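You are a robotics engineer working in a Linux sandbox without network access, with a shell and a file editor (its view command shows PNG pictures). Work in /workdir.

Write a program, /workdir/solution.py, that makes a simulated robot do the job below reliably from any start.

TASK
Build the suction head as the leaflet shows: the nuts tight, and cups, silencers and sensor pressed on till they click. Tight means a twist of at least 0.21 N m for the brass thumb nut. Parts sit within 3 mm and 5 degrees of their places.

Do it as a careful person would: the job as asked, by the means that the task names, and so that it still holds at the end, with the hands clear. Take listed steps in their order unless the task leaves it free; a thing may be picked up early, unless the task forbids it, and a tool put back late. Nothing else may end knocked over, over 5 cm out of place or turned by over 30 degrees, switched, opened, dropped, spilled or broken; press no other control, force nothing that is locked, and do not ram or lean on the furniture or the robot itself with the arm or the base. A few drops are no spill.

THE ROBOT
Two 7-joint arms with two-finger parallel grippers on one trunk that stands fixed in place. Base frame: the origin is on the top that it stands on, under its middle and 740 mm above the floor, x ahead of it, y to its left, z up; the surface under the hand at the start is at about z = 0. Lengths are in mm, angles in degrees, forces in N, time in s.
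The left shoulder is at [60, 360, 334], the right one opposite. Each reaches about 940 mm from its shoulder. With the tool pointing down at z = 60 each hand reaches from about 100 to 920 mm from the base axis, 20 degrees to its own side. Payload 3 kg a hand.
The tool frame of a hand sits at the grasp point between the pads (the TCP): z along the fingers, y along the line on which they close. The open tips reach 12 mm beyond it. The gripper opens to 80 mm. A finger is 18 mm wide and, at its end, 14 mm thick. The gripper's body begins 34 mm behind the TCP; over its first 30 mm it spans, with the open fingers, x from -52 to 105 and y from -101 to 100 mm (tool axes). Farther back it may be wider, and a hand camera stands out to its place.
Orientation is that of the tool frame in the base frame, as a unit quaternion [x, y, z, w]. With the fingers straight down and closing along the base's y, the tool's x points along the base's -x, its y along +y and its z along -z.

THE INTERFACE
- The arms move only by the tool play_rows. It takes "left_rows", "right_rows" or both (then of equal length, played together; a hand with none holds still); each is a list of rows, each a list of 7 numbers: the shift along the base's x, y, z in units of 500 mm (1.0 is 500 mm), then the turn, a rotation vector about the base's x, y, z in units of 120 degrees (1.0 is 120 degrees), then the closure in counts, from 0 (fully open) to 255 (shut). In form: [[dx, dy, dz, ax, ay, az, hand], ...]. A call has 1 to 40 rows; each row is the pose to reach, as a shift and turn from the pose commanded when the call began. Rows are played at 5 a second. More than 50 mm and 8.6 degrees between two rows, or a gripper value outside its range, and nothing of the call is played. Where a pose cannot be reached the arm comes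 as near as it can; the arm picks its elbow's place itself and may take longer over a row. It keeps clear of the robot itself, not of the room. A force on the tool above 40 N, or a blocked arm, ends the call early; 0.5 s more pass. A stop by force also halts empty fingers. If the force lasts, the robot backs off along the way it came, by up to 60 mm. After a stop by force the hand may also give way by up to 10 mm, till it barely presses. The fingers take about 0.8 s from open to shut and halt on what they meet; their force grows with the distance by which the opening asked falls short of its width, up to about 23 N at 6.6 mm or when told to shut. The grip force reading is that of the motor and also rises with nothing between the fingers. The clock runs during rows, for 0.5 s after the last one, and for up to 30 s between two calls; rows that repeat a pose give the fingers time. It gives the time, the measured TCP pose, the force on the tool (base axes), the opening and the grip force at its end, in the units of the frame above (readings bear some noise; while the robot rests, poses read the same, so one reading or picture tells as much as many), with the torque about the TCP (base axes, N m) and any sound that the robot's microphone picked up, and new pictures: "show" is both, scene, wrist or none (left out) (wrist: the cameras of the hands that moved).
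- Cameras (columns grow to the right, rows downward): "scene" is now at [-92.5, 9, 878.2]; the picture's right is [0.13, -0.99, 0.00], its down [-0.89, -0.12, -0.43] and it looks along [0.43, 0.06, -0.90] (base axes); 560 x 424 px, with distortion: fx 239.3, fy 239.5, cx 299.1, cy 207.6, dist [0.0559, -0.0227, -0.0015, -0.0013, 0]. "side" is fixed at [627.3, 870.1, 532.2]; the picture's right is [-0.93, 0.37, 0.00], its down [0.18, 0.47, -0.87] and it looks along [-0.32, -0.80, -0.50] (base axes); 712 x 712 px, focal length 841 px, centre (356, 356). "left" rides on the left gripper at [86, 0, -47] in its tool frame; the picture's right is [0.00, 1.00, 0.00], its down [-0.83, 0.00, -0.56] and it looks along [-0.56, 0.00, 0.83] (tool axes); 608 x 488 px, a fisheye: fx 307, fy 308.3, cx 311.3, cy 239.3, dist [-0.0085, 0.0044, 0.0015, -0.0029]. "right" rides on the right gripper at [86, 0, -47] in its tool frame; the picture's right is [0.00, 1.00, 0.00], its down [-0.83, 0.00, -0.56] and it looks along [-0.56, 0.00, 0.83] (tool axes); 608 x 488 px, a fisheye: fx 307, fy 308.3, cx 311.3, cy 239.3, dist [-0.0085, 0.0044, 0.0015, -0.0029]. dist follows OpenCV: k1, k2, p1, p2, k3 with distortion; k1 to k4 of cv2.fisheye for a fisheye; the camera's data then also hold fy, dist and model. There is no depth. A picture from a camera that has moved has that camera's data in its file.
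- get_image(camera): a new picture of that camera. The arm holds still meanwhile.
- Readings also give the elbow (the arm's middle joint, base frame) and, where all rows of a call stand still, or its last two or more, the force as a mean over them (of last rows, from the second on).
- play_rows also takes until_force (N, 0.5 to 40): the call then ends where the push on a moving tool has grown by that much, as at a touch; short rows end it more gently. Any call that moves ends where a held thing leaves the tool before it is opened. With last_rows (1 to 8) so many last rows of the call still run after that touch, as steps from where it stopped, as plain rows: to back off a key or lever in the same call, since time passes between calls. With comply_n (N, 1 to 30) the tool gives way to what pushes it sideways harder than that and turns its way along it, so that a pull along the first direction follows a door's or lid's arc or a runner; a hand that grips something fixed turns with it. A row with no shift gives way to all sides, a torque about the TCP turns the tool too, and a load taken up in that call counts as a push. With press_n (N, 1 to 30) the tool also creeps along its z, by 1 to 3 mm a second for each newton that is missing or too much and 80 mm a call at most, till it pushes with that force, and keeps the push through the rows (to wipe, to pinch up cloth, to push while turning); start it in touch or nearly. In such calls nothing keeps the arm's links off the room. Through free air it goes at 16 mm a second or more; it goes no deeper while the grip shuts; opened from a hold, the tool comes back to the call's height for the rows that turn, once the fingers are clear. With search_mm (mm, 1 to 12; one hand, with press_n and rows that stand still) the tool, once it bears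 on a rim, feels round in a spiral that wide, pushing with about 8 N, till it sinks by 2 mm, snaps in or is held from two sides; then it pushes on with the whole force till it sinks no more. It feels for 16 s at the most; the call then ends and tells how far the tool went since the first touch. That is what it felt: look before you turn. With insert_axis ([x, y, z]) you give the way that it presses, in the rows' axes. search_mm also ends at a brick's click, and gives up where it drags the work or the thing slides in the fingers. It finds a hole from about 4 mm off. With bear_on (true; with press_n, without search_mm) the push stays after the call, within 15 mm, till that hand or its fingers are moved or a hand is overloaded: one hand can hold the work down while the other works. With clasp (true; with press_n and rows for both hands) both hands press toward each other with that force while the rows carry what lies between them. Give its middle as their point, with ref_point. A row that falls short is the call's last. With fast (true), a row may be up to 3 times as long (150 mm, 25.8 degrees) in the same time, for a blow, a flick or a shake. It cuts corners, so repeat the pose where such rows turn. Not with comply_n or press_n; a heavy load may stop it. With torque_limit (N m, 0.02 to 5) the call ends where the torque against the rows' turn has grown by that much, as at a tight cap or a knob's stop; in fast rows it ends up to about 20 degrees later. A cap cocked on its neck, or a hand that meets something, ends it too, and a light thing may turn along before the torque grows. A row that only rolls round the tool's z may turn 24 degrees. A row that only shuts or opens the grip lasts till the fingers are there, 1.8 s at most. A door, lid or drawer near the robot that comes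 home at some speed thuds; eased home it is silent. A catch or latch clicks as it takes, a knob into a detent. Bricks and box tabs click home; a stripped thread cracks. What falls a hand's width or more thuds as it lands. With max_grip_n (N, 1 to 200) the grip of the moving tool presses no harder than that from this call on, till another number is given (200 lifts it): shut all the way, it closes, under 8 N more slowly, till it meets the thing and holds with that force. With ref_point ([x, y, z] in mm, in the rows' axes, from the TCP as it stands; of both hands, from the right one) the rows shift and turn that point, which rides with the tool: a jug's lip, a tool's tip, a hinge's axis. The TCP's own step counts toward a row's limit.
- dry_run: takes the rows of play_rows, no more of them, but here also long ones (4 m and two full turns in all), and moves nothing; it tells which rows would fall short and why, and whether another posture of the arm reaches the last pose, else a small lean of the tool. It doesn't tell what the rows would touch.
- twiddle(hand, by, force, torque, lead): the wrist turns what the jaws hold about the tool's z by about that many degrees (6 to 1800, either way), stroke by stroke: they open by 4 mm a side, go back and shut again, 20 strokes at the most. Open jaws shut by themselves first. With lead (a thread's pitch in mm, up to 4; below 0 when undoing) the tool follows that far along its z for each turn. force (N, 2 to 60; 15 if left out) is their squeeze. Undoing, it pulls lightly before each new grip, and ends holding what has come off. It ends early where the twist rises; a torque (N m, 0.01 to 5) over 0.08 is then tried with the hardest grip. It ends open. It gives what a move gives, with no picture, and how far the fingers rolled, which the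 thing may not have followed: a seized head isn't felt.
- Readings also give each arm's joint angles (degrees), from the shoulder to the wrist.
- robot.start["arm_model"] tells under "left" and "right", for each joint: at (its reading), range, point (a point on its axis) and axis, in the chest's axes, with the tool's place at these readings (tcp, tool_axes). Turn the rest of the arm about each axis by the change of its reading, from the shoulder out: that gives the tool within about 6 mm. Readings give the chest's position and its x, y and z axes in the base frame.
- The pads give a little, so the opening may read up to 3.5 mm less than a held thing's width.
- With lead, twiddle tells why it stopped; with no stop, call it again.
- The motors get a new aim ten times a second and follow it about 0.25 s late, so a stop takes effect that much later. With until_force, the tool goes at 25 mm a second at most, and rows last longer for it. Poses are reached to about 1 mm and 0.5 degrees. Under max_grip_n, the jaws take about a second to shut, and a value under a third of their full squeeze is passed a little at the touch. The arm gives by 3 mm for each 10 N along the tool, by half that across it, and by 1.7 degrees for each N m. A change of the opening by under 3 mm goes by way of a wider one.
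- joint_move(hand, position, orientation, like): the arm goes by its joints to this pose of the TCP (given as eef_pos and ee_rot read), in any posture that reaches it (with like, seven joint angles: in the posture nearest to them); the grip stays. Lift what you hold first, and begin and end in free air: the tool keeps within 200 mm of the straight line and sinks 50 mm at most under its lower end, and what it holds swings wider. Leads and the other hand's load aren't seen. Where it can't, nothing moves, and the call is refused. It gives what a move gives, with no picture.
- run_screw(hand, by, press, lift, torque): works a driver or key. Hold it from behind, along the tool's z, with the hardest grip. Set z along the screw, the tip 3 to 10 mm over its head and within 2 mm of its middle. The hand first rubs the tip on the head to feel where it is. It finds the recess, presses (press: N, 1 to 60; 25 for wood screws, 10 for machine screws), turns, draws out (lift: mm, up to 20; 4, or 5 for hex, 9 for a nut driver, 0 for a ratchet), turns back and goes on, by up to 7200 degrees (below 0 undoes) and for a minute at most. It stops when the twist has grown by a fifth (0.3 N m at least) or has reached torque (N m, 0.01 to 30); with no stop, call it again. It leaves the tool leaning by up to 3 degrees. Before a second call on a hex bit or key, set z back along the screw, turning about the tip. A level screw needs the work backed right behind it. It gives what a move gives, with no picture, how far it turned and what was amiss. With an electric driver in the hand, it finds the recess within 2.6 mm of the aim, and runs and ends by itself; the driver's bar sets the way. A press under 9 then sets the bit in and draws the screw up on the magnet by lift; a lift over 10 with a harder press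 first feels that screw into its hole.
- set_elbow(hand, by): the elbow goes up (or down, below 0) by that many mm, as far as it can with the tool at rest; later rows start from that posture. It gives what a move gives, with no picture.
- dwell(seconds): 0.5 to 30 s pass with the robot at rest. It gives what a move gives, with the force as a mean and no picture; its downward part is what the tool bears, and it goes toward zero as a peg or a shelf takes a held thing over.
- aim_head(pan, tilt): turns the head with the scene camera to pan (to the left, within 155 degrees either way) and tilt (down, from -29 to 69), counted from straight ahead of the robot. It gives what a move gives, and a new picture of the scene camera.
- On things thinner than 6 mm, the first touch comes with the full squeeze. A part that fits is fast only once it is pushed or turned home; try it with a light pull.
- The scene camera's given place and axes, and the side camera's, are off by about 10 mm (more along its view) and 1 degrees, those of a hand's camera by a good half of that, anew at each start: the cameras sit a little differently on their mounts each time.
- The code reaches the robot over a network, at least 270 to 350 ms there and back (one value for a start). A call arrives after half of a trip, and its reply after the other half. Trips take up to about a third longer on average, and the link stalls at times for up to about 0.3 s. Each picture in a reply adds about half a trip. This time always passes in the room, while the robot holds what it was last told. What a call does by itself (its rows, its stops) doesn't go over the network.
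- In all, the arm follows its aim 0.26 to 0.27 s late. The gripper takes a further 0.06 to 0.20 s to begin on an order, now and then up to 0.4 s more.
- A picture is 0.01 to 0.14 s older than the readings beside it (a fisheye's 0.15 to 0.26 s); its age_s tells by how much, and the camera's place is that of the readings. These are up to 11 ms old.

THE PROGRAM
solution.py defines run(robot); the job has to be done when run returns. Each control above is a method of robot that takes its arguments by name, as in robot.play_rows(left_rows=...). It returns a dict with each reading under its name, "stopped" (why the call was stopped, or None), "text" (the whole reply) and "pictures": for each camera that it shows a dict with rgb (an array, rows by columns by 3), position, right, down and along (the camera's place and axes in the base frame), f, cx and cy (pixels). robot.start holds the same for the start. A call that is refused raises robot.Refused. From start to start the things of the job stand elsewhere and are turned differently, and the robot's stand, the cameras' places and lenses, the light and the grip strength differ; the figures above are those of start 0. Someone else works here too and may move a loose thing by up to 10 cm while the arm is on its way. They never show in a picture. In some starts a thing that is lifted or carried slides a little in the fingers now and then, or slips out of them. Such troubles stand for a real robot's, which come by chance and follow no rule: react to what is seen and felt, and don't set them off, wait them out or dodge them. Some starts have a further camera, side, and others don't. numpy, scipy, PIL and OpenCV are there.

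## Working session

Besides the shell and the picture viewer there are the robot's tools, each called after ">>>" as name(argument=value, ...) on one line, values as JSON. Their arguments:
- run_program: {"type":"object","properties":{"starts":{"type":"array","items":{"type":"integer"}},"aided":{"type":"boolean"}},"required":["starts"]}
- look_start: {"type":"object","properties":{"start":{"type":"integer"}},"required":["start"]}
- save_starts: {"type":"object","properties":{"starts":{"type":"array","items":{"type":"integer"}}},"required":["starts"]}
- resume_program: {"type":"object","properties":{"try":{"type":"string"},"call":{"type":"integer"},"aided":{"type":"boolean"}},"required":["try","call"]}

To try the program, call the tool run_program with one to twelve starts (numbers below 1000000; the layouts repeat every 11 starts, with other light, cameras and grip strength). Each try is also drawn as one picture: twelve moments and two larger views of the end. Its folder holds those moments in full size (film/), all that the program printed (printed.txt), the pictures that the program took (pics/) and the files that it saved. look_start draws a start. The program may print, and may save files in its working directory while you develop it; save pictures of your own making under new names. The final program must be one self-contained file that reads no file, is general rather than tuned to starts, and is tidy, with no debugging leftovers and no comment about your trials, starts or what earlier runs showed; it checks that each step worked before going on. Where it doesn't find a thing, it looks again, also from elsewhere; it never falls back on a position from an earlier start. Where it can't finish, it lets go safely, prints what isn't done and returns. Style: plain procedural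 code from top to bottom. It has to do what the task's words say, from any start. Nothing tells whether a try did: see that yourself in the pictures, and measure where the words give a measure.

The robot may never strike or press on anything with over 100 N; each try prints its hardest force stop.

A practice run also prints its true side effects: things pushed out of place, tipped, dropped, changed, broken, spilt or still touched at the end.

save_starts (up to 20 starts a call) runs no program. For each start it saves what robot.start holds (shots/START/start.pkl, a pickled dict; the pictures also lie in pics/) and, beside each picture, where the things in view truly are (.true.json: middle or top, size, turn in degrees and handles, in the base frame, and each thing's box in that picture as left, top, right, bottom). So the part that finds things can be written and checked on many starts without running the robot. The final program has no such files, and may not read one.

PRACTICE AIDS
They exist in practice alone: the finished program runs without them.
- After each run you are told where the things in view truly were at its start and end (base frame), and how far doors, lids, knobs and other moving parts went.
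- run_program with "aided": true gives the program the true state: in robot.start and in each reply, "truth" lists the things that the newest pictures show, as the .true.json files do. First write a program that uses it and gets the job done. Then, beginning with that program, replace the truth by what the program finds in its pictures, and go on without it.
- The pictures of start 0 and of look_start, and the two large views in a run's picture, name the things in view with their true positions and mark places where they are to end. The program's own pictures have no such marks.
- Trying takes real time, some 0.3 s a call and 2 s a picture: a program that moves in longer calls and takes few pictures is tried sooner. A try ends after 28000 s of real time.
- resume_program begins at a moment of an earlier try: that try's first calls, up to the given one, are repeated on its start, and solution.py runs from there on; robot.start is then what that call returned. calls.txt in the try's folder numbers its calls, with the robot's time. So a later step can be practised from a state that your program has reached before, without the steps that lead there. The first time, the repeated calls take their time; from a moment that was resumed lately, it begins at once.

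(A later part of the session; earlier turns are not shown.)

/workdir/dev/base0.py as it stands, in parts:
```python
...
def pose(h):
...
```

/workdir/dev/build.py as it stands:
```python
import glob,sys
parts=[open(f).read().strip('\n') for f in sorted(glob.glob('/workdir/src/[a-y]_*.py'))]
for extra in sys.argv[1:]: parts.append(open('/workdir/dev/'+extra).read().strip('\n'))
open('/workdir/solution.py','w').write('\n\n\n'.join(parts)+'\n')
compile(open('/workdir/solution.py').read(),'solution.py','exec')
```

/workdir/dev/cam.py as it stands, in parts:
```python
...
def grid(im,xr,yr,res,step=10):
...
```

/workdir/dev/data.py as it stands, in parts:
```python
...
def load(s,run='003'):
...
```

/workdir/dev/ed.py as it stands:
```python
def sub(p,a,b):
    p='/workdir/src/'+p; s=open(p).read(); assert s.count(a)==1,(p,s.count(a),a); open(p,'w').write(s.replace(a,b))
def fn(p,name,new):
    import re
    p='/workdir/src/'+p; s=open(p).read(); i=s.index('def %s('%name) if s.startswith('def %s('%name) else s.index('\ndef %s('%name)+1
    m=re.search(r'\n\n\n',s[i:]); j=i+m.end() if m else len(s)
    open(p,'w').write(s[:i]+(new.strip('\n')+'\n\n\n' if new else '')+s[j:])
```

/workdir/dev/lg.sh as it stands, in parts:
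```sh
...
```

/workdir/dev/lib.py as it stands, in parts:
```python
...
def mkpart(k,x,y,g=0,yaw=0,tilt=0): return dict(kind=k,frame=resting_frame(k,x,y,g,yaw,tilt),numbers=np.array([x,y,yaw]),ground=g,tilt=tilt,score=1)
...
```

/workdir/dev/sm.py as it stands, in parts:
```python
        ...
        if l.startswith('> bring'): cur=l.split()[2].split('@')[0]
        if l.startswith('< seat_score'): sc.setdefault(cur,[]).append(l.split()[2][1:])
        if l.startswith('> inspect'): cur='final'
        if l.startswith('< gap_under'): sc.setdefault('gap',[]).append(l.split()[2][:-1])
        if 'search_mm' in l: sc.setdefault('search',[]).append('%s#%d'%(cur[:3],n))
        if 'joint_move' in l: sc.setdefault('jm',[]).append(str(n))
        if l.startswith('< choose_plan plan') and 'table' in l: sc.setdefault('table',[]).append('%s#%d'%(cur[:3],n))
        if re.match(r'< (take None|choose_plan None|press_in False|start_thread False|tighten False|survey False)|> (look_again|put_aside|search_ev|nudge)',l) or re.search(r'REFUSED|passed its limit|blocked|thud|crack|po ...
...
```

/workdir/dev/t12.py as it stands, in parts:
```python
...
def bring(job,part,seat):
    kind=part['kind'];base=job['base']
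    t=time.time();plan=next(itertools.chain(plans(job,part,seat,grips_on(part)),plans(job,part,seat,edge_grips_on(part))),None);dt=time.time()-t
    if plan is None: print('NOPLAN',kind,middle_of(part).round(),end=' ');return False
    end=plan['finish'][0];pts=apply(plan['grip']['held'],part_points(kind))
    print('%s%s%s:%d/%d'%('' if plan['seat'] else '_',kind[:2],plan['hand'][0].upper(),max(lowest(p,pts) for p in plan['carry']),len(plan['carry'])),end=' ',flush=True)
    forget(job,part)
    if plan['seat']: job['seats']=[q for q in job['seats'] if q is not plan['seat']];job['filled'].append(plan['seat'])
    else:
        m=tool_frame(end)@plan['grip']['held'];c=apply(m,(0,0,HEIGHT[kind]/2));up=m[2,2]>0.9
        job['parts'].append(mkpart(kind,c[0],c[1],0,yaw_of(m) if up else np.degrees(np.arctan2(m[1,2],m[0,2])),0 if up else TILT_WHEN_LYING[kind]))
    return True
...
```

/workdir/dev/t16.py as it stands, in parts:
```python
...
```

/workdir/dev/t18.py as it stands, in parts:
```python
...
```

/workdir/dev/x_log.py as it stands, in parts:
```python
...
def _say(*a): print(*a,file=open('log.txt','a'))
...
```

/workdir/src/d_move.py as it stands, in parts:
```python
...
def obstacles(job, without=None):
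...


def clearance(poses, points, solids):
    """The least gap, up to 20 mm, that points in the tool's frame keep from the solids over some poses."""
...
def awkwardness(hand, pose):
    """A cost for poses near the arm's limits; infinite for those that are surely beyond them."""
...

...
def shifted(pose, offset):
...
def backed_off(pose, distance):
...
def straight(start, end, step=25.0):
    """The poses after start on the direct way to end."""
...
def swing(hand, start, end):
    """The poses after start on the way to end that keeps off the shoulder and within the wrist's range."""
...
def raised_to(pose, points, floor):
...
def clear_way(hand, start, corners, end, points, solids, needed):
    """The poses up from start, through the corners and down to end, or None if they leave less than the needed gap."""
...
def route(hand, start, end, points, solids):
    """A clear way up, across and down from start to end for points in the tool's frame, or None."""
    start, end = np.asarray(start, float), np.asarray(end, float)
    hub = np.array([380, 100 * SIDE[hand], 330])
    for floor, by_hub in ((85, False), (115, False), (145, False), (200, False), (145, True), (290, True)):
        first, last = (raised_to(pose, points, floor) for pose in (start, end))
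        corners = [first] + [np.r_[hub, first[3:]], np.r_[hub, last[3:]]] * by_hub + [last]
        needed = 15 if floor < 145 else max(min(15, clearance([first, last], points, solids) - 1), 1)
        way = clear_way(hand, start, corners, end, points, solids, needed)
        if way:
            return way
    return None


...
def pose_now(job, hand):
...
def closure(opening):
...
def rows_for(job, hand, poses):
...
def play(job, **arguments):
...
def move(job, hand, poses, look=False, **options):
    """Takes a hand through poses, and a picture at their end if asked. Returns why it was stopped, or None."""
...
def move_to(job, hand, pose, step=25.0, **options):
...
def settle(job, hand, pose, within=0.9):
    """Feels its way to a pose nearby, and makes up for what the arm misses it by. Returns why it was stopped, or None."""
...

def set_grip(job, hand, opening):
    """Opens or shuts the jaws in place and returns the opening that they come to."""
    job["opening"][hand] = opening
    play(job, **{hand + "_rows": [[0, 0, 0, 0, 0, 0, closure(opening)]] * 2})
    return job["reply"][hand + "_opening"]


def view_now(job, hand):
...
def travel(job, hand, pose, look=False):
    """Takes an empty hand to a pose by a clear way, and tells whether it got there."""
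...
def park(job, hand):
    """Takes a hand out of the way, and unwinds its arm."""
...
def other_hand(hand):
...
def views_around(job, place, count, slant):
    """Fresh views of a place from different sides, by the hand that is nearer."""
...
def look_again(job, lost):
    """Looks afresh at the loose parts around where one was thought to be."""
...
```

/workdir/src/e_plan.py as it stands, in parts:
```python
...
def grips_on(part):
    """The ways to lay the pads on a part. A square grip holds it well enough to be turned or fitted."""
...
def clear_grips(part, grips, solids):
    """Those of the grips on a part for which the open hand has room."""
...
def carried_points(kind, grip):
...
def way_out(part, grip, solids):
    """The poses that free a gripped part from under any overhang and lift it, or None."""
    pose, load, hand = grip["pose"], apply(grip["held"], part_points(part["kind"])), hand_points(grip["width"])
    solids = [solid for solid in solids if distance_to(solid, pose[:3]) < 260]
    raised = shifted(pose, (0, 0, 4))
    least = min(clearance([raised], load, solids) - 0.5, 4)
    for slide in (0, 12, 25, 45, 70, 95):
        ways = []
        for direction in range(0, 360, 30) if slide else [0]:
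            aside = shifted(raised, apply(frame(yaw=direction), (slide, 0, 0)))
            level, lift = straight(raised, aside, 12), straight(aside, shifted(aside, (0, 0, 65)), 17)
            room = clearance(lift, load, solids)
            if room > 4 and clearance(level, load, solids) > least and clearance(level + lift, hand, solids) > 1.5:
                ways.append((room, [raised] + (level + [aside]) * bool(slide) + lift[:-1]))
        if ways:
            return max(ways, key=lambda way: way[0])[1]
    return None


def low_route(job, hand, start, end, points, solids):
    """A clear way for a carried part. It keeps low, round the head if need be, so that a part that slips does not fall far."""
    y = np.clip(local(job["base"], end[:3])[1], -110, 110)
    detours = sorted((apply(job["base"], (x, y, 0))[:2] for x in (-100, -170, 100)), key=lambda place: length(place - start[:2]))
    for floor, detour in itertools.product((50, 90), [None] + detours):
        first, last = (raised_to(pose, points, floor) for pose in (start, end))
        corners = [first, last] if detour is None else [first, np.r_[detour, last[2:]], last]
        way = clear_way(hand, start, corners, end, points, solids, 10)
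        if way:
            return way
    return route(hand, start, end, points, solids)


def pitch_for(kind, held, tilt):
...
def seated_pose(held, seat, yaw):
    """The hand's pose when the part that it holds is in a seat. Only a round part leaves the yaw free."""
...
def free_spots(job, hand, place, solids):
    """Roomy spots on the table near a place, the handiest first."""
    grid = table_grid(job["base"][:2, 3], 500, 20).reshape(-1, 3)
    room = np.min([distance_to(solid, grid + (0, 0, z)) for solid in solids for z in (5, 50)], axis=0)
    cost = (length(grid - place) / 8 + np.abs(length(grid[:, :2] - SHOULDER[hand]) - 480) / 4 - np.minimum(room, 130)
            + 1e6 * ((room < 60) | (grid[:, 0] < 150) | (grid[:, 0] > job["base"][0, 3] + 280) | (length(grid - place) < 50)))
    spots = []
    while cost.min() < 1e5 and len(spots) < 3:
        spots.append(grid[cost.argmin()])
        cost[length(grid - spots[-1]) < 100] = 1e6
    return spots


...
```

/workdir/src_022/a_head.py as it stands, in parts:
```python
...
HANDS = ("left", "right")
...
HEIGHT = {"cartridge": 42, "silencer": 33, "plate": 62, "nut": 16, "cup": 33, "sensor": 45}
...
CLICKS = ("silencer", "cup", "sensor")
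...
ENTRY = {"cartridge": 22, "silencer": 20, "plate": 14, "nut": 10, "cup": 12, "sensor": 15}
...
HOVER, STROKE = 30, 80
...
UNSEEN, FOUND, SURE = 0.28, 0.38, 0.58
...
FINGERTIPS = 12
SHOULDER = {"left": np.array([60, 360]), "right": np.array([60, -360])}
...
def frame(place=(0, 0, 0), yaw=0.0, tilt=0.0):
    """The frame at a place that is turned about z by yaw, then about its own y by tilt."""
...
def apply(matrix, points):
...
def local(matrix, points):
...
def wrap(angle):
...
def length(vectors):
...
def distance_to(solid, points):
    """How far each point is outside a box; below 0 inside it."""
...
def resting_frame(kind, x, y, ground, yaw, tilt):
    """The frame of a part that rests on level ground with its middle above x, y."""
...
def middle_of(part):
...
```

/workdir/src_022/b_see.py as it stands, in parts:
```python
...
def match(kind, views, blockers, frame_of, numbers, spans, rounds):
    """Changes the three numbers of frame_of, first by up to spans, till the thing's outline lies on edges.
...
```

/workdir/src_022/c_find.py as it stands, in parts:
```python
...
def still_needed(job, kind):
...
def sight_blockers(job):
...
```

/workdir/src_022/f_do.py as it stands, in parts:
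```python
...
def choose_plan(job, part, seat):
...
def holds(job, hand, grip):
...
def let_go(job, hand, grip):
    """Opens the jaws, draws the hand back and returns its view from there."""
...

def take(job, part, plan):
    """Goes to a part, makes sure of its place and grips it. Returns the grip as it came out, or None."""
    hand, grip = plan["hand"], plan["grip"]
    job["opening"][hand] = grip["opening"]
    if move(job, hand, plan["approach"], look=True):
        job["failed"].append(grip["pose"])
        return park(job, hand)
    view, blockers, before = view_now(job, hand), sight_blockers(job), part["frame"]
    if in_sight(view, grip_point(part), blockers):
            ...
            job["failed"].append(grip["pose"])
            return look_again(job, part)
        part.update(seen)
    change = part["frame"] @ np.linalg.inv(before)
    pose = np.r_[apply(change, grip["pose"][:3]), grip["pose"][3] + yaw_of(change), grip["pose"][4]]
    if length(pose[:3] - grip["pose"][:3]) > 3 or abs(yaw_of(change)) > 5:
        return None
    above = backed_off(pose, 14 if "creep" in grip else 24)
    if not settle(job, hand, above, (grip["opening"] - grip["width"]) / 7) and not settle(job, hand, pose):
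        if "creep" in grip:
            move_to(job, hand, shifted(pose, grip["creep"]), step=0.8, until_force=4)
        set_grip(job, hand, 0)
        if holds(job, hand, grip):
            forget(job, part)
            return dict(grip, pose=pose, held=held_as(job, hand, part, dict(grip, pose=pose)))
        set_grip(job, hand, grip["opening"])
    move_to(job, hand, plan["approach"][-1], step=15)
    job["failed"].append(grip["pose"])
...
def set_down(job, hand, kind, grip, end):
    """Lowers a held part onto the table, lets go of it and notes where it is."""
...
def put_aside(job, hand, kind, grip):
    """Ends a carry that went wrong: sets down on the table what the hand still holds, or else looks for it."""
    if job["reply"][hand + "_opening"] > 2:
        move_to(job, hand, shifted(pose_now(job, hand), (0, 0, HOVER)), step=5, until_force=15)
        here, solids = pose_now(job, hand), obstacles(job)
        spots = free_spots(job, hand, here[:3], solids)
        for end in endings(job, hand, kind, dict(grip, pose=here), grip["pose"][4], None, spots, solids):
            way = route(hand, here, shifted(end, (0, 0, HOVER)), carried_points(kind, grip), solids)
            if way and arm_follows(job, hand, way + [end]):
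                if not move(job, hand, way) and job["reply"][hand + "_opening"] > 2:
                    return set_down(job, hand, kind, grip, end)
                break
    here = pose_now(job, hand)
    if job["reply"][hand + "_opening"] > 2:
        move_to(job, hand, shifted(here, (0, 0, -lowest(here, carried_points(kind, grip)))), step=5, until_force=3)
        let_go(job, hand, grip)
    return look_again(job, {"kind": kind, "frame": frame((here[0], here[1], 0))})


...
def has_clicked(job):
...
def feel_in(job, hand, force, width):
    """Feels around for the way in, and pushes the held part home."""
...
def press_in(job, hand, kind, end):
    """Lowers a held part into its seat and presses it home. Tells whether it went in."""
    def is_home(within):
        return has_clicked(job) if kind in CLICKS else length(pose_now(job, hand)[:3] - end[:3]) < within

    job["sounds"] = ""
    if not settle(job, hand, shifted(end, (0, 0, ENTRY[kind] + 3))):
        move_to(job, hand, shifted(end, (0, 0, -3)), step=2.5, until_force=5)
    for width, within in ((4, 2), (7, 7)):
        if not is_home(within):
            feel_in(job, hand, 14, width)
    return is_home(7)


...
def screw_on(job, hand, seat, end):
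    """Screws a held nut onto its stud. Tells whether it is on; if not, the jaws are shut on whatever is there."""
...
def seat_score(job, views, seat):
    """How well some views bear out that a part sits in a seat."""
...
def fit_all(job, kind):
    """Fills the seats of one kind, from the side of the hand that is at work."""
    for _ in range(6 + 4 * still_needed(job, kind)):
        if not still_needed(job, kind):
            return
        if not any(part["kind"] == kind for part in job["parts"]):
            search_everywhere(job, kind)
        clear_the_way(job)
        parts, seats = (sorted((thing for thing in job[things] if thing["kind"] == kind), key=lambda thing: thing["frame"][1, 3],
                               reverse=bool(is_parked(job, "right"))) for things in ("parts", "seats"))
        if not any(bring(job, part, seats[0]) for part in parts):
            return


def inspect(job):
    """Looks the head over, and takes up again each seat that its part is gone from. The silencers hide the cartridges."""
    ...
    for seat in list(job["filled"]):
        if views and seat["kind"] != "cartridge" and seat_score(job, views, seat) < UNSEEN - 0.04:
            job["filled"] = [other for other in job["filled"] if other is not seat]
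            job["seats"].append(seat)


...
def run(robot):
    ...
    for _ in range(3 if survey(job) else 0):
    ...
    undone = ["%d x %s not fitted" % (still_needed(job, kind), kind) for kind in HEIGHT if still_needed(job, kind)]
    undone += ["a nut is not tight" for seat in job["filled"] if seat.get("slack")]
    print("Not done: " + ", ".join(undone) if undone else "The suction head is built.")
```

```bash
cd /workdir/dev; python - <<'E'
from ed import *
fn('e_plan.py','low_route','''def low_route(job, hand, start, end, points, solids):
    """A clear way for a carried part. It keeps low, round the head if need be, so that a part that slips does not fall far."""
    ys = np.clip(local(job["base"], [start[:3], end[:3]])[:, 1], -240, 240)
    sides = sorted((-105, -170, 105), key=lambda x: abs(x - local(job["base"], start[:3])[0]))
    detours = [[]] + [[apply(job["base"], (x, y, 0)) for y in ys[first:]] for first in (1, 0) for x in sides]
    for floor, detour in itertools.product((50, 90), detours):
        first, last = (raised_to(pose, points, floor) for pose in (start, end))
        turns = [np.r_[place[:2], pose[2:]] for place, pose in zip(detour[::-1], (last, first))][::-1]
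        way = clear_way(hand, start, [first] + turns + [last], end, points, solids, 10)
        if way and all(awkwardness(hand, pose) < np.inf for pose in turns):
            return way
    return route(hand, start, end, points, solids)
''')
# pop
fn('d_move.py','set_grip','''def set_grip(job, hand, opening, sink=0.0):
    """Opens or shuts the jaws in place and returns the opening that they come to."""
    job["opening"][hand] = opening
    play(job, **{hand + "_rows": [[0, 0, -sink / 500, 0, 0, 0, closure(opening)]] * 2})
    return job["reply"][hand + "_opening"]
''')
fn('f_do.py','let_go','''def let_go(job, hand, grip, sink=0.0):
    """Opens the jaws, draws the hand back and returns its view from there."""
    set_grip(job, hand, max(grip["width"], job["reply"][hand + "_opening"]) + 9, sink)
    move_to(job, hand, backed_off(pose_now(job, hand), 45), step=5, look=True, until_force=10)
    return view_now(job, hand)
''')
sub('f_do.py','''def take(job, part, plan):''','''def is_upturned(job, hand, nut, pose):
    """Pinches the top of a nut, which is narrow if the nut lies upside down."""
    opening = job["opening"][hand]
    settle(job, hand, np.r_[pose[:2], nut["ground"] + HEIGHT["nut"] - 4 + FINGERTIPS, pose[3:]])
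    width = set_grip(job, hand, 0)
    set_grip(job, hand, opening)
    return 12 < width < 22


def take(job, part, plan):''')
sub('f_do.py','''    if not settle(job, hand, above, (grip["opening"] - grip["width"]) / 7) and not settle(job, hand, pose):
''','''    stopped = settle(job, hand, above, (grip["opening"] - grip["width"]) / 7)
    if not stopped and part["kind"] == "nut" and plan["seat"] and is_upturned(job, hand, part, pose):
        part.update(tilt=180, frame=resting_frame("nut", pose[0], pose[1], part["ground"], 0, 180))
        move_to(job, hand, plan["approach"][-1], step=15)
        return None
    if not stopped and not settle(job, hand, pose):
''')
fn('f_do.py','bring','''def put_in(job, hand, grip, seat, end):
    """Puts a held part in its seat and lets go of it. Tells whether it is then seen to be there."""
    kind = seat["kind"]
    for last_try in (False, False, False, True):
        if not (screw_on(job, hand, seat, end) if kind == "nut" else press_in(job, hand, kind, end)):
            return put_aside(job, hand, kind, grip)
        view = let_go(job, hand, grip, sink=1.0 * (kind in CLICKS))
        if kind in CLICKS:
            seat["slack"] = not has_clicked(job)
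        if kind not in CLICKS or has_clicked(job) or last_try or seat_score(job, [view], seat) < UNSEEN:
            break
        settle(job, hand, end)
        set_grip(job, hand, 0)
    if kind == "nut" or seat_score(job, [view], seat) > UNSEEN:
        return True
    return seat_score(job, views_around(job, middle_of(seat), 3, 25), seat) > UNSEEN or look_again(job, seat)


def bring(job, part, seat):
    """Has one go at bringing a part to a seat, or a step nearer to it. Tells whether there was a way to try."""
    plan = choose_plan(job, part, seat)
    grip = plan and take(job, part, plan)
    if not grip:
        return bool(plan)
    kind, hand, seat, end = part["kind"], plan["hand"], plan["seat"], plan["finish"][0]
    if move(job, hand, plan["carry"] + plan["carry"][-1:] * 2) or not holds(job, hand, grip):
        put_aside(job, hand, kind, grip)
    elif not seat:
        set_down(job, hand, kind, grip, end)
    elif put_in(job, hand, grip, seat, seated_pose(grip["held"], seat, end[3])):
        job["seats"] = [other for other in job["seats"] if other is not seat]
        job["filled"].append(seat)
    return True


def make_room(job, part):
    """Moves away a loose part that stands near one which the hand can't get at. Tells whether there was one to try."""
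    others = sorted((other for other in job["parts"] if other is not part), key=lambda other: length(middle_of(other) - middle_of(part)))
    return any(length(middle_of(other) - middle_of(part)) < 170 and bring(job, other, None) for other in others)
''')
sub('f_do.py','''        if not any(bring(job, part, seats[0]) for part in parts):''','''        if not any(bring(job, part, seats[0]) for part in parts) and not any(make_room(job, part) for part in parts):''')
sub('f_do.py','''["a nut is not tight" for seat in job["filled"] if seat.get("slack")]''','''["a %s is not fast" % seat["kind"] for seat in job["filled"] if seat.get("slack")]''')
E
(python t12.py 022 110,111,112 > /tmp/a.txt &  python t12.py 022 116,117,120 >/tmp/b.txt; wait); cat /tmp/a.txt /tmp/b.txt | sed -E 's/ (ca|si|cu|se)[LR]:[0-9]+\/[0-9]+//g'
```

```text
110 _plR:52/18 plR:88/12 plR:88/17 nuL:92/18 nuR:92/16 _nuR:145/33 nuR:115/22 nuL:92/20 total 19 []
111 plR:88/26 plL:88/22 nuR:92/13 _nuR:52/16 nuR:92/18 _nuL:90/16 nuL:92/11 _nuL:52/13 nuL:92/37 total 16 []
112 _plR:52/18 _seL:90/24 plR:88/13 plR:90/34 _nuR:52/13 nuR:145/27 nuR:145/27 _nuL:90/23 nuL:92/17 nuR:92/17 _cuR:200/36 _cuR:52/15 total 27 []
116 _cuR:52/19 plR:88/27 plL:90/12 nuR:92/36 nuR:92/23 nuR:92/10 nuL:92/13 total 15 []
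117 _plR:90/40 plR:88/17 plL:90/20 _nuR:52/14 nuR:92/22 _nuR:145/35 nuR:92/22 nuL:92/13 _nuL:52/14 nuL:92/18 total 25 []
120 _caR:52/11 _siR:52/16 _plR:52/14 plR:88/33 plR:90/19 nuR:92/35 nuL:92/31 nuL:92/13 nuL:92/18 _cuR:90/23 _cuR:52/21 _cuR:90/15 _cuR:90/21 _cuR:52/16 _cuL:52/16 total 24 []
```

```bash
cd /workdir/dev; python - <<'E'
from ed import *
fn('d_move.py','clear_way','''def clear_way(hand, start, corners, end, points, solids, gap):
    """The poses up from start, through the corners and down to end, or None if they don't keep a gap. It may narrow at the ends."""
    first, last = corners[0], corners[-1]
    across = [pose for here, there in zip(corners, corners[1:]) for pose in swing(hand, here, there)]
    up = straight(start, first) + [first] if first[2] > start[2] else []
    down = [last] + straight(last, end) if last[2] > end[2] else []
    for pose in across + [straight(here, there, 20)[0] for here, there in zip([first] + across, across)]:
        away = min(length(pose[:3] - near[:3]) + 2 * length(wrap(pose[3:] - near[3:])) for near in (first, last))
        if clearance([pose], points, solids) < min(gap, 1 + away / 5):
            return None
    return up + across + down if clearance(up + down, points, solids) > 0.5 else None
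''')
sub('d_move.py','''        needed = 15 if floor < 145 else max(min(15, clearance([first, last], points, solids) - 1), 1)
        way = clear_way(hand, start, corners, end, points, solids, needed)''','''        way = clear_way(hand, start, corners, end, points, solids, 15)''')
sub('f_do.py','''        if not is_home(within):
            feel_in(job, hand, 14, width)
    return is_home(7)''','''        if not is_home(within) and not is_empty(job, hand):
            feel_in(job, hand, 14, width)
    return is_home(7) and not is_empty(job, hand)''')
sub('f_do.py','''def let_go(''','''def is_empty(job, hand):
    return job["reply"][hand + "_opening"] < 2


def let_go(''')
s=open('/workdir/src/f_do.py').read()
s=s.replace('and job["reply"][hand + "_opening"] > 2:','and not is_empty(job, hand):').replace('if job["reply"][hand + "_opening"] > 2:','if not is_empty(job, hand):')
s=s.replace('way = route(hand, here, shifted(end, (0, 0, HOVER)), carried_points(kind, grip), solids)','way = low_route(job, hand, here, shifted(end, (0, 0, HOVER)), carried_points(kind, grip), solids)')
open('/workdir/src/f_do.py','w').write(s)
sub('e_plan.py','+ lift[:-1]))','+ lift[:-1] + lift[-2:-1]))')
E
(python t12.py 022 110,111,112 > /tmp/a.txt &  python t12.py 022 116,117,120 >/tmp/b.txt; wait); cat /tmp/a.txt /tmp/b.txt | sed -E 's/ (ca|si|cu|se)[LR]:[0-9]+\/[0-9]+//g';  python q.py 022_start110 343 nut | tail -1; echo;  python q.py 022_start117 532 cup | tail -1; echo
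cat > t20.py <<'E'
"""map of where a dropped part can be taken"""
from lib import *
d,n,kind,tilt=sys.argv[1:5];tilt=int(tilt)
job=pickle.load(open(f'../runs/{d}/job{n}.pkl','rb'));job['parts']=[];job['boards']=[];b=job['base']
seat=[s for s in job['seats'] if s['kind']==kind][0]
for x in range(200,-281,-24):
    row=''
    for y in range(int(sys.argv[5]),int(sys.argv[6]),-24):
        p=apply(b,(x,y,0));part=mkpart(kind,p[0],p[1],0,40,tilt);solids=obstacles(job)
        if min(distance_to(s,middle_of(part)) for s in solids)<12: row+='#';continue
        if min(distance_to(s,middle_of(part)+(0,0,50)) for s in solids)>125: row+=' ';continue
        G=[g for g in clear_grips(part,grips_on(part),solids) if min(awkwardness(h,g['pose']) for h in HANDS)<99]
        row+='X' if not G else '1' if len(G)<3 else '.'
    print('%4d'%x,row,flush=True)
E
(python t20.py 022_start120 338 nut 0 300 0 > /tmp/a.txt & python t20.py 022_start120 338 nut 0 -12 -330 >/tmp/b.txt; wait); paste -d '' /tmp/a.txt <(cut -c6- /tmp/b.txt)
```

```text
110 _plR:52/19 plR:88/13 plR:88/18 nuL:92/19 nuR:92/17 _nuR:145/34 nuR:115/23 nuL:92/21 total 21 []
111 plR:88/27 plL:88/23 nuR:92/14 _nuR:52/17 nuR:92/19 _nuL:90/17 nuL:92/12 _nuL:52/14 nuL:92/38 total 18 []
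112 _plR:52/19 _seL:90/25 plR:88/14 plR:90/35 _nuR:52/14 nuR:145/28 nuR:145/28 _nuL:90/24 nuL:92/18 nuR:92/18 _cuR:303/47 _cuR:52/16 total 29 []
116 _cuR:52/20 plR:88/28 plL:90/13 nuR:92/37 nuR:92/24 nuR:92/11 nuL:92/14 total 17 []
117 _plR:90/41 plR:88/18 plL:90/21 _nuR:52/15 nuR:92/23 _nuR:145/36 nuR:92/23 nuL:92/14 _nuL:52/15 nuL:92/19 total 28 []
120 _caR:52/12 _siR:52/17 _plR:52/15 plR:88/34 plR:90/20 nuR:92/36 nuL:92/32 nuL:92/14 nuL:92/19 _cuR:90/24 _cuR:52/19 _cuR:52/11 _cuR:52/18 _cuR:52/17 _cuL:52/17 total 25 []
r 154 [135. -20.]; r 155 [135. -10.]; r 159 [120. -10.]; r 164 [120. -20.]; r 171 [105. -10.]; r 171 [165. -10.]; l 190 [255.  40.]; r 192 [150. -20.]; r 194 [255.  40.]; r 205 [165. -20.]; 
r 63 [ 90. -20.]; r 72 [ 90. -20.]; r 84 [105. -20.]; r 90 [ 75. -20.]; r 162 [ 90. -20.]; r 171 [ 90. -20.]; l 172 [270.  55.]; l 173 [270.  60.]; l 181 [270.  55.]; l 183 [270.  60.]; l 183 [255.  55.]; r 183 [105. -20.]; l 184 [255.  60.]; l 188 [285.  55.]; l 189 [270.  50.]; r 189 [ 75. -20.]; r 197 [255.  55.]; r 203 [270.  50.]; r 205 [285.  55.]; r 206 [255.  60.]; l 210 [285.  50.]; l 220 [255.  50.]; r 226 [285.  50.]; l 227 [270.  50.]; r 242 [270.  50.]; 
 200    .....###################
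 176    .....###################
 152    .....XXXXXXXXXXX1.......
 128   ......11XXXXXX1.11.......
 104   ........XXXXXX...........
  80  .....1.XXXXXXXXXX11.......
  56  ....XXXX########XXXX....  
  32  ....XXXX########XXXX....  
   8  ....XXXX########XXXX....  
 -16  ....XXXX########XXXX....  
 -40  ....XXXX########XXXX....  
 -64  ....1111########X1X1....  
 -88  ...........1XXX11.......  
-112   .............1........   
-136   ...............111.....  
-160    ...............11...... 
-184 ..................11.......
-208 .................XXXXX1....
-232 .......... .....X#####X1...
-256 ....1..........X#######X...
-280 ...XXX.........#########...
```

```bash
cd /workdir/dev; sed -i "s/    forget(job,part)$/    if len(sys.argv)>3 and kind=='nut' and max(lowest(p,pts) for p in plan['carry'])>100: print(plan['grip']['pose'].round(),end.round(),[round(wrist_turn(plan['hand'],p)) for p in (plan['grip']['pose'],end)])\n    forget(job,part)/" t12.py; (python t12.py 022 110,117 v > /tmp/a.txt &  python t12.py 022 112 v >/tmp/b.txt; wait); cat /tmp/a.txt /tmp/b.txt | grep -o "nu[LR]:[0-9/]* \[.*"
```

```text
nuR:145/34 [152. 258.  19. 135. -20.] [ 558. -303.   19.   60.  -20.] [8, 8]
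nuR:115/23 [ 560. -300.   20.   45.    0.] [397. 115.  82. 130.   0.] [-7, 30]
nuR:145/36 [140.   7.  19. 210. -20.] [ 538. -383.   19.   60.  -20.] [87, 18]
nuR:145/28 [ 520. -450.   20.   30.    0.] [347. -66.  82. 130.   0.] [-4, 39]
nuR:145/28 [ 356. -390.   20.   30.    0.] [283. -66.  82. 130.   0.] [-9, 32]
```

```bash
cd /workdir/dev; python - <<'E'
from ed import *
sub('e_plan.py','cost = (length(grid - place) / 8 + np.abs(length(grid[:, :2] - SHOULDER[hand]) - 480) / 4 - np.minimum(room, 130)','cost = (length(grid - place) / 4 + np.abs(length(grid[:, :2] - SHOULDER[hand]) - 480) / 4 - np.minimum(room, 110)')
sub('e_plan.py','len(spots) < 3','len(spots) < 4')
E
cat > x_exp.py <<'E'
def _load(robot,path):
    job=_pk.load(open(path,'rb')); job.update(robot=robot,reply=robot.start); return job
_sd=set_down
def set_down(job,hand,*a):
    play(job,show='wrist',**{hand+'_rows':[[0,0,0,0,0,0,255]]}); return _sd(job,hand,*a)
def _run(robot):
    job=_load(robot,'/workdir/runs/022_start116/job078.pkl')
    for k in ['plate']*9+['sensor']*5:
        parts=[p for p in job['parts'] if p['kind']==k]
        if parts: bring(job,parts[0],None)
E
cd ..; python dev/build.py x_log.py x_exp.py
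```

```text
(no output)
```

>>> resume_program(try="022_start116", call=78, aided=true)

```text
start 116: the program ran to its end; ended at 645 s after 164 calls; force stops 0; side effects: none; picture: runs/024_start116/film.png
truly, at the start (base frame, mm): slotted side plate middle [397.0, 105.0, 31.0], turned 78.0 degrees; slotted side plate middle [398.0, -296.0, 31.0], turned 164.0 degrees; ejector cartridge middle [172.0, -86.0, 21.0], turned -26.0 degrees; ejector cartridge middle [232.0, -267.0, 21.0], turned -36.0 degrees; suction cup middle [215.0, 384.0, 17.0], turned -159.0 degrees; suction cup middle [30.0, 223.0, 17.0], turned -163.0 degrees; suction cup middle [451.0, -45.0, 17.0], turned 175.0 degrees; suction cup middle [115.0, 51.0, 17.0], turned 162.0 degrees; suction cup middle [355.0, 196.0, 25.0], turned 75.0 degrees; suction cup middle [443.0, 237.0, 17.0], turned 88.0 degrees; brass thumb nut middle [159.0, -35.0, 8.0], turned -106.0 degrees; brass thumb nut middle [243.0, 128.0, 8.0], turned 26.0 degrees; brass thumb nut middle [490.0, -390.0, 8.0], turned 33.0 degrees; brass thumb nut middle [249.0, -547.0, 8.0], turned -112.0 degrees; silencer middle [207.0, -335.0, 17.0], turned 101.0 degrees; silencer middle [372.0, -477.0, 17.0], turned -44.0 degrees
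truly, at the end (base frame, mm): slotted side plate middle [571.0, 289.0, 31.0], turned 95.0 degrees; slotted side plate middle [592.0, -450.0, 31.0], turned 150.0 degrees; ejector cartridge middle [403.0, -69.0, 63.0], turned 19.0 degrees; ejector cartridge middle [402.0, -130.0, 63.0], turned -5.0 degrees; suction cup middle [215.0, 384.0, 17.0], turned -159.0 degrees; suction cup middle [30.0, 223.0, 17.0], turned -163.0 degrees; suction cup middle [500.0, -560.0, 17.0], turned 131.0 degrees; suction cup middle [115.0, 51.0, 17.0], turned 162.0 degrees; suction cup middle [355.0, 196.0, 25.0], turned 75.0 degrees; suction cup middle [443.0, 237.0, 17.0], turned 88.0 degrees; brass thumb nut middle [159.0, -35.0, 8.0], turned -106.0 degrees; brass thumb nut middle [243.0, 128.0, 8.0], turned 26.0 degrees; brass thumb nut middle [490.0, -390.0, 8.0], turned 33.0 degrees; brass thumb nut middle [249.0, -547.0, 8.0], turned -112.0 degrees; silencer middle [403.0, -70.0, 81.0], turned 131.0 degrees; silencer middle [403.0, -130.0, 81.0], turned 16.0 degrees
```

```bash
cd /workdir/dev; python sm.py 024 | cut -c1-250; python t16.py 024; python t18.py 024
```

```text
== 024_start116
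table pla#1 pla#12 pla#24 pla#36 pla#47 pla#58 pla#70 pla#82 pla#93 sen#105 sen#116 sen#126 sen#137 sen#153
7 plat l 14  [559.5 214.8 83.7] 0.2 -0.1 op 0.2 F [-0.4 -0.5 0.0]  row 14: the held thing left the tool; the comma
7 plat > put_aside  left plate grip(held [0.4 -30.0 53.9])
7 plat > look_again  plate@[559.5 214.8 31.0]
53 plat l 11  [560.5 311.3 103.3] 0.1 -0.3 op 0.0 F [0.3 -0.1 0.0]  row 9: the held thing left the tool; the comman
53 plat > put_aside  left plate grip(held [0.1 -30.0 54.2])
53 plat > look_again  plate@[560.5 311.3 31.0]
77 plat l 11  [558.9 314.5 103.7] 0.2 -0.1 op 0.0 F [0.5 -0.4 0.0]  row 10: the held thing left the tool; the comma
77 plat > put_aside  left plate grip(held [-0.1 -30.0 54.5])
77 plat > look_again  plate@[558.9 314.5 31.0]
100 plat l 10  [543.6 332.8 104.1] 0.5 -0.0 op 0.2 F [0.2 -0.5 0.1]  row 8: the held thing left the tool; the comman
100 plat > put_aside  left plate grip(held [0.1 -30.0 54.5])
100 plat > look_again  plate@[543.6 332.8 31.0]
133 sens r 11  [381.1 -541.4 81.6] -0.1 -0.0 op 0.0 F [-0.1 -0.3 -0.6]  row 10: the held thing left the tool; the comm
133 sens > put_aside  right sensor grip(held [0.3 0.0 33.0])
133 sens > look_again  sensor@[381.1 -541.4 22.5]
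144 sens > put_aside  right sensor grip(held [-30.6 0.0 17.0])
150 sens > look_again  sensor@[379.0 -607.0 22.5] s0.10
_start116 . . . . . (113, 'cup', [-2, -121, 23], 0) (123, 'cup', [-59, 120, 29], 0) (147, 'cup', [15, 3, 27], 0) (161, 'cup', [-19, -4, -3], 0)
116 grip 24 _pl#21[0.2, -0.4, 8.6] _pl1 _pl1 _pl#67[-1.3, 1.0, 0.6] _pl1 _se#114[-1.4, -0.9, -0.3] _se0 _se0 _se#162[0.3, 1.0, 2.8]
```

```bash
cd /workdir/dev; ./lg.sh 024_start116 0 170 200 | grep -E "^> bring|^< choose|left the|^> search" | cut -c1-110 | sed 's/< choose_plan plan//' | grep -v "^(.* 54.0"; ./lg.sh 024_start116 138 164 130 | grep -v -E "^> bring|^< choose"; python - <<'E'
import pickle
C=pickle.load(open('/workdir/runs/024_start116/calls.pkl','rb'))
for n,name,kw,r in C:
    if n in (8,9,20,23,54,78,101,134,136,151,152):
        print(n,[(t['name'][-6:],t['centre'],t.get('tilt'),t.get('turn',t.get('yaw'))) for t in r.get('truth',[]) if ('plate' in t['name'] or 'sens' in t['name'])])
E
```

```text
> bring plate@[396.8 104.6 31.0] s0.56 None
#7 t250 l 14 [559.5 214.8 83.7] 0.2 -0.1 op 0.2 F [-0.4 -0.5 0.0] row 14: the held thing left the tool; the co
> bring plate@[397.5 -296.1 31.0] s0.54 None
> bring plate@[564.5 197.9 31.0] s0.61 None
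> bring plate@[452.8 -308.0 31.0] s0.55 None
> bring plate@[578.6 225.3 31.0] s0.58 None
#53 t364 l 11 [560.5 311.3 103.3] 0.1 -0.3 op 0.0 F [0.3 -0.1 0.0] row 9: the held thing left the tool; the co
> bring plate@[587.1 -472.5 31.0] s0.64 None
> bring plate@[576.1 256.0 31.0] s0.55 None
#77 t422 l 11 [558.9 314.5 103.7] 0.2 -0.1 op 0.0 F [0.5 -0.4 0.0] row 10: the held thing left the tool; the c
> bring plate@[546.5 -472.2 31.0] s0.57 None
> bring plate@[571.2 288.9 31.0] s0.60 None
#100 t480 l 10 [543.6 332.8 104.1] 0.5 -0.0 op 0.2 F [0.2 -0.5 0.1] row 8: the held thing left the tool; the c
> bring sensor@[430.7 -430.5 22.5] s0.65 None
(right table grip [430.7 -430.5 33.0 0.0 0.0] end [440.0 -480.2 33.0 0.0 0.0]) 
> bring sensor@[437.3 -481.2 22.5] s0.63 None
(right table grip [437.3 -481.2 33.0 0.0 0.0] end [380.0 -600.2 33.0 0.0 0.0]) 
> bring sensor@[378.3 -600.5 22.5] s0.58 None
(right table grip [378.3 -600.5 33.0 0.0 0.0] end [380.0 -540.2 33.0 0.0 0.0]) 
#133 t558 r 11 [381.1 -541.4 81.6] -0.1 -0.0 op 0.0 F [-0.1 -0.3 -0.6] row 10: the held thing left the tool; t
> bring sensor@[378.1 -528.2 10.1] t90 s0.63 None
(right table grip [378.1 -516.4 18.8 269.8 -15.0] end [380.0 -607.5 35.8 270.0 68.0]) 
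> bring sensor@[380.1 -601.2 10.1] t90 s0.63 None
(right table grip [373.4 -589.7 18.3 300.0 -25.0] end [380.0 -548.4 35.8 270.0 65.0]) 
#139 t577 r 9 [376.7 -504.4 67.4] -90.7 -15.4 op 36.1 F [0.3 0.0 0.4] PIC
#140 t580 r 7 {uf: 4} [379.8 -509.6 41.3] -90.2 -15.0 op 36.1 F [0.2 -0.2 -0.4] 
#141 t582 r 6 {uf: 4} [376.8 -515.6 18.5] -90.2 -14.7 op 36.1 F [-0.4 0.2 -0.2] 
#142 t583 r 1 {uf: 4} [378.4 -516.4 18.7] -90.2 -15.0 op 36.1 F [0.0 0.6 0.0] 
#143 t585 r 2 [378.4 -516.4 18.6] -90.2 -15.0 op 16.7 F [1.2 0.0 0.1] 
< take grip(held [-30.6 0.0 17.0]) sensor@[377.9 -527.8 10.1] t90 s0.59
#144 t589 r 21 [379.0 -599.9 85.6] -90.4 62.2 op 16.7 F [0.2 -0.2 -0.4] 
> put_aside right sensor grip(held [-30.6 0.0 17.0])
#145 t591 r 7 {uf: 15} [380.6 -599.2 115.6] -89.9 62.0 op 16.7 F [-0.4 0.8 0.0] 
#146 t595 r 14 [373.5 -591.3 48.4] -60.1 -15.1 op 16.7 F [-0.2 -0.3 -0.5] 
#147 t596 r 1 [373.6 -591.1 48.6] -60.1 -15.1 op 16.7 F [-0.3 -0.4 0.5] PIC
> set_down right sensor grip(held [-30.6 0.0 17.0]) [374.5 -590.6 18.6 300.0 -15.0]
#148 t600 r 12 {uf: 2.5} [373.9 -590.6 18.6] -60.1 -15.1 op 16.7 F [1.1 -0.4 0.6] row 12: FORCE 
#149 t601 r 2 [373.9 -590.6 18.6] -60.1 -15.1 op 29.3 F [-1.0 0.2 -1.0] 
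#150 t604 r 12 {uf: 10} [367.8 -580.0 61.4] -60.1 -15.1 op 29.3 F [0.0 -0.3 0.7] PIC
> look_again sensor@[379.0 -607.0 22.5] s0.10
#151 t607 r 9 [368.7 -586.1 177.4] -59.8 9.5 op 79.9 F [-0.1 0.4 0.0] PIC
#152 t611 r 15 [357.4 -619.8 176.6] 29.7 9.2 op 79.9 F [1.2 0.0 0.0] PIC
#153 t615 r 15 [390.4 -627.2 176.6] 120.0 9.3 op 79.9 F [0.1 -0.2 -0.1] PIC
< look_again None 
< set_down None 
< put_aside None 
#155 t622 r 24 [364.8 -573.7 103.1] -52.6 -23.8 op 34.4 F [0.3 0.4 0.3] 
#156 t624 r 6 [361.9 -571.5 63.4] -59.8 -24.9 op 34.4 F [-0.1 0.6 0.9] PIC
#157 t627 r 7 {uf: 4} [367.9 -579.3 39.8] -62.0 -24.9 op 34.4 F [0.2 0.5 0.1] 
#158 t629 r 6 {uf: 4} [373.7 -587.8 18.2] -62.0 -24.9 op 34.4 F [0.2 -0.6 -0.2] 
#159 t631 r 2 [373.7 -587.9 18.1] -62.0 -25.2 op 16.5 F [0.4 1.5 -0.1] 
< take grip(held [-29.0 0.0 22.3]) sensor@[379.2 -599.9 10.1] t90 s0.56
#160 t636 r 22 [379.3 -549.6 66.5] -90.1 65.0 op 16.5 F [-0.1 0.0 -0.7] 
#161 t637 r 1 [379.3 -549.7 66.6] -90.1 65.0 op 16.5 F [0.1 -1.4 -1.6] PIC
> set_down right sensor grip(held [-29.0 0.0 22.3]) [380.0 -548.4 35.8 270.0 65.0]
#162 t640 r 12 {uf: 2.5} [380.3 -547.4 38.6] -90.0 65.2 op 16.5 F [0.0 0.5 0.3] row 11: FORCE 
#163 t642 r 2 [380.3 -547.4 38.6] -90.0 65.2 op 26.6 F [-0.3 0.2 0.2] 
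#164 t645 r 11 {uf: 10} [380.6 -587.8 57.0] -90.0 65.2 op 26.6 F [-0.6 -0.3 0.0] PIC
< set_down None 
8 [(' plate', [564.0, 198.0, 31.0], 0, 96.0), (' plate', [398.0, -296.0, 31.0], 0, 164.0)]
9 [(' plate', [564.0, 198.0, 31.0], 0, 96.0), (' plate', [398.0, -296.0, 31.0], 0, 164.0)]
20 [(' plate', [564.0, 198.0, 31.0], 0, 96.0), (' plate', [453.0, -307.0, 61.0], 0, 150.0)]
23 [(' plate', [564.0, 198.0, 31.0], 0, 96.0), (' plate', [453.0, -308.0, 31.0], 0, 151.0)]
54 [(' plate', [576.0, 256.0, 31.0], 0, 98.0), (' plate', [587.0, -473.0, 31.0], 0, 120.0)]
78 [(' plate', [571.0, 289.0, 31.0], 0, 95.0), (' plate', [546.0, -472.0, 31.0], 0, 120.0)]
101 [(' plate', [571.0, 289.0, 31.0], 0, 95.0), (' plate', [592.0, -450.0, 31.0], 0, 150.0)]
134 [(' plate', [571.0, 289.0, 31.0], 0, 95.0), (' plate', [592.0, -450.0, 31.0], 0, 150.0)]
136 [(' plate', [571.0, 289.0, 31.0], 0, 95.0), (' plate', [592.0, -450.0, 31.0], 0, 150.0)]
151 [(' plate', [571.0, 289.0, 31.0], 0, 95.0), (' plate', [592.0, -450.0, 31.0], 0, 150.0)]
152 [(' plate', [571.0, 289.0, 31.0], 0, 95.0), (' plate', [592.0, -450.0, 31.0], 0, 150.0)]
```

```bash
cd /workdir/dev; python - <<'E'
from ed import *
fn('f_do.py','seat_score','''def seen_in_seat(job, views, seat, rise=0.0):
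    """How well some views bear out that a part sits in a seat or up to rise above it, and how far above it."""
    def frame_of(numbers):
        return seat["frame"] @ frame(numbers)

    others = dict(job, filled=[other for other in job["filled"] if other is not seat])
    numbers, score = match(seat["kind"], views, sight_blockers(others), frame_of, (0, 0, rise / 2), (1, 1, 1 + rise / 2), 2)
    return score, numbers[2]
''')
fn('f_do.py','put_in','''def put_in(job, hand, grip, seat, end):
    """Makes a part fast in its seat, and grips it anew if it slips into the seat or pops off. Tells whether it is in."""
    kind = seat["kind"]
    for _ in range(4):
        home = not is_empty(job, hand) and (screw_on(job, hand, seat, end) if kind == "nut" else press_in(job, hand, kind, end))
        if not home and not is_empty(job, hand):
            break
        leeway = 0 if home else ENTRY[kind]
        score, rise = seen_in_seat(job, [let_go(job, hand, grip, sink=1.0 * (kind in CLICKS))], seat, leeway)
        if home and kind == "nut":
            return True
        if score < UNSEEN:
            score, rise = seen_in_seat(job, views_around(job, middle_of(seat), 3, 25), seat, leeway)
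        if score < UNSEEN:
            return look_again(job, seat)
        if home and (kind not in CLICKS or has_clicked(job)):
            return True
        park(job, other_hand(hand))
        job["opening"][hand], pose = grip["width"] + 9, shifted(end, (0, 0, rise))
        if travel(job, hand, backed_off(pose, 45)):
            settle(job, hand, pose)
        set_grip(job, hand, 0)
    return put_aside(job, hand, kind, grip)
''')
sub('f_do.py','''    if move(job, hand, plan["carry"] + plan["carry"][-1:] * 2) or not holds(job, hand, grip):
        put_aside''','''    failed = move(job, hand, plan["carry"]) or not holds(job, hand, grip)
    lost_over_seat = seat and is_empty(job, hand) and length(pose_now(job, hand)[:2] - end[:2]) < 40
    if failed and not lost_over_seat:
        put_aside''')
sub('f_do.py','seat_score(job, views, seat) < UNSEEN - 0.04','seen_in_seat(job, views, seat)[0] < UNSEEN - 0.04')
E
sed -i 's/seat_score/seen_in_seat put_in make_room is_upturned/' x_log.py
python - <<'E'
s=open('/workdir/dev/sm.py').read()
s=s.replace("if l.startswith('< seat_score'): sc.setdefault(cur,[]).append(l.split()[2][1:])","if l.startswith('< seen_in_seat') and float(l.split()[2][1:])<0.35: sc.setdefault(cur,[]).append(l.split()[2][2:]+'#%d'%n)")
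s=s.replace("if l.startswith('< gap_under'):","if l.startswith('< gap_under') and abs(float(l.split()[2]))>0.8:").replace("    if 'joint_move' in l: sc.setdefault('jm',[]).append(str(n))\n","").replace("|nudge)","|make_room)|is_upturned True")
open('/workdir/dev/sm.py','w').write(s)
E
cat > x_drop.py <<'E'
import random as _rd, sys as _sys
_mv=move
_D={'last':False}
def move(job,hand,poses,look=False,**o):
    f=_sys._getframe(1)
    if f.f_code.co_name=='bring' and f.f_locals['seat']:
        _D['last']=_rd.random()<(0.15 if _D['last'] else {'cup':0.45,'nut':0.6}.get(f.f_locals['kind'],0.8))
        if _D['last']:
            n=len(poses);k=n-_rd.choice([0,0,1,1,2,2,3,3,4,5,6])
            if n>36: _mv(job,hand,poses[:n-20]); k-=n-20; poses=poses[n-20:]
            P=(list(poses)+[poses[-1]]*3)[:k+2]; rows=rows_for(job,hand,P)
            if length(np.array(rows[-1][3:6]))>1.4: _mv(job,hand,P[:10]); P=P[10:]; k-=10; rows=rows_for(job,hand,P)
            for r in rows[k:]: r[6]=closure(job['reply'][hand+'_opening']+9)
            _say('DROP',f.f_locals['kind'],n,k)
            play(job,**{hand+'_rows':rows}); set_grip(job,hand,0)
            return 'dropped'
    return _mv(job,hand,poses,look,**o)
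def tighten(job,hand,hold,seat): return True
def search_everywhere(job,kind): pass
def inspect(job): job['seats']=[]
_fa=fit_all
def fit_all(job,kind):
    _fa(job,kind); _say('LEFT',kind,still_needed(job,kind))
    job['seats']=[s for s in job['seats'] if s['kind']!=kind and not any(q['kind']==kind=='cartridge' and length(q['frame'][:2,3]-s['frame'][:2,3])<5 for q in job['seats'])]
E
cd ..; python dev/build.py x_log.py x_drop.py
```

```text
(no output)
```

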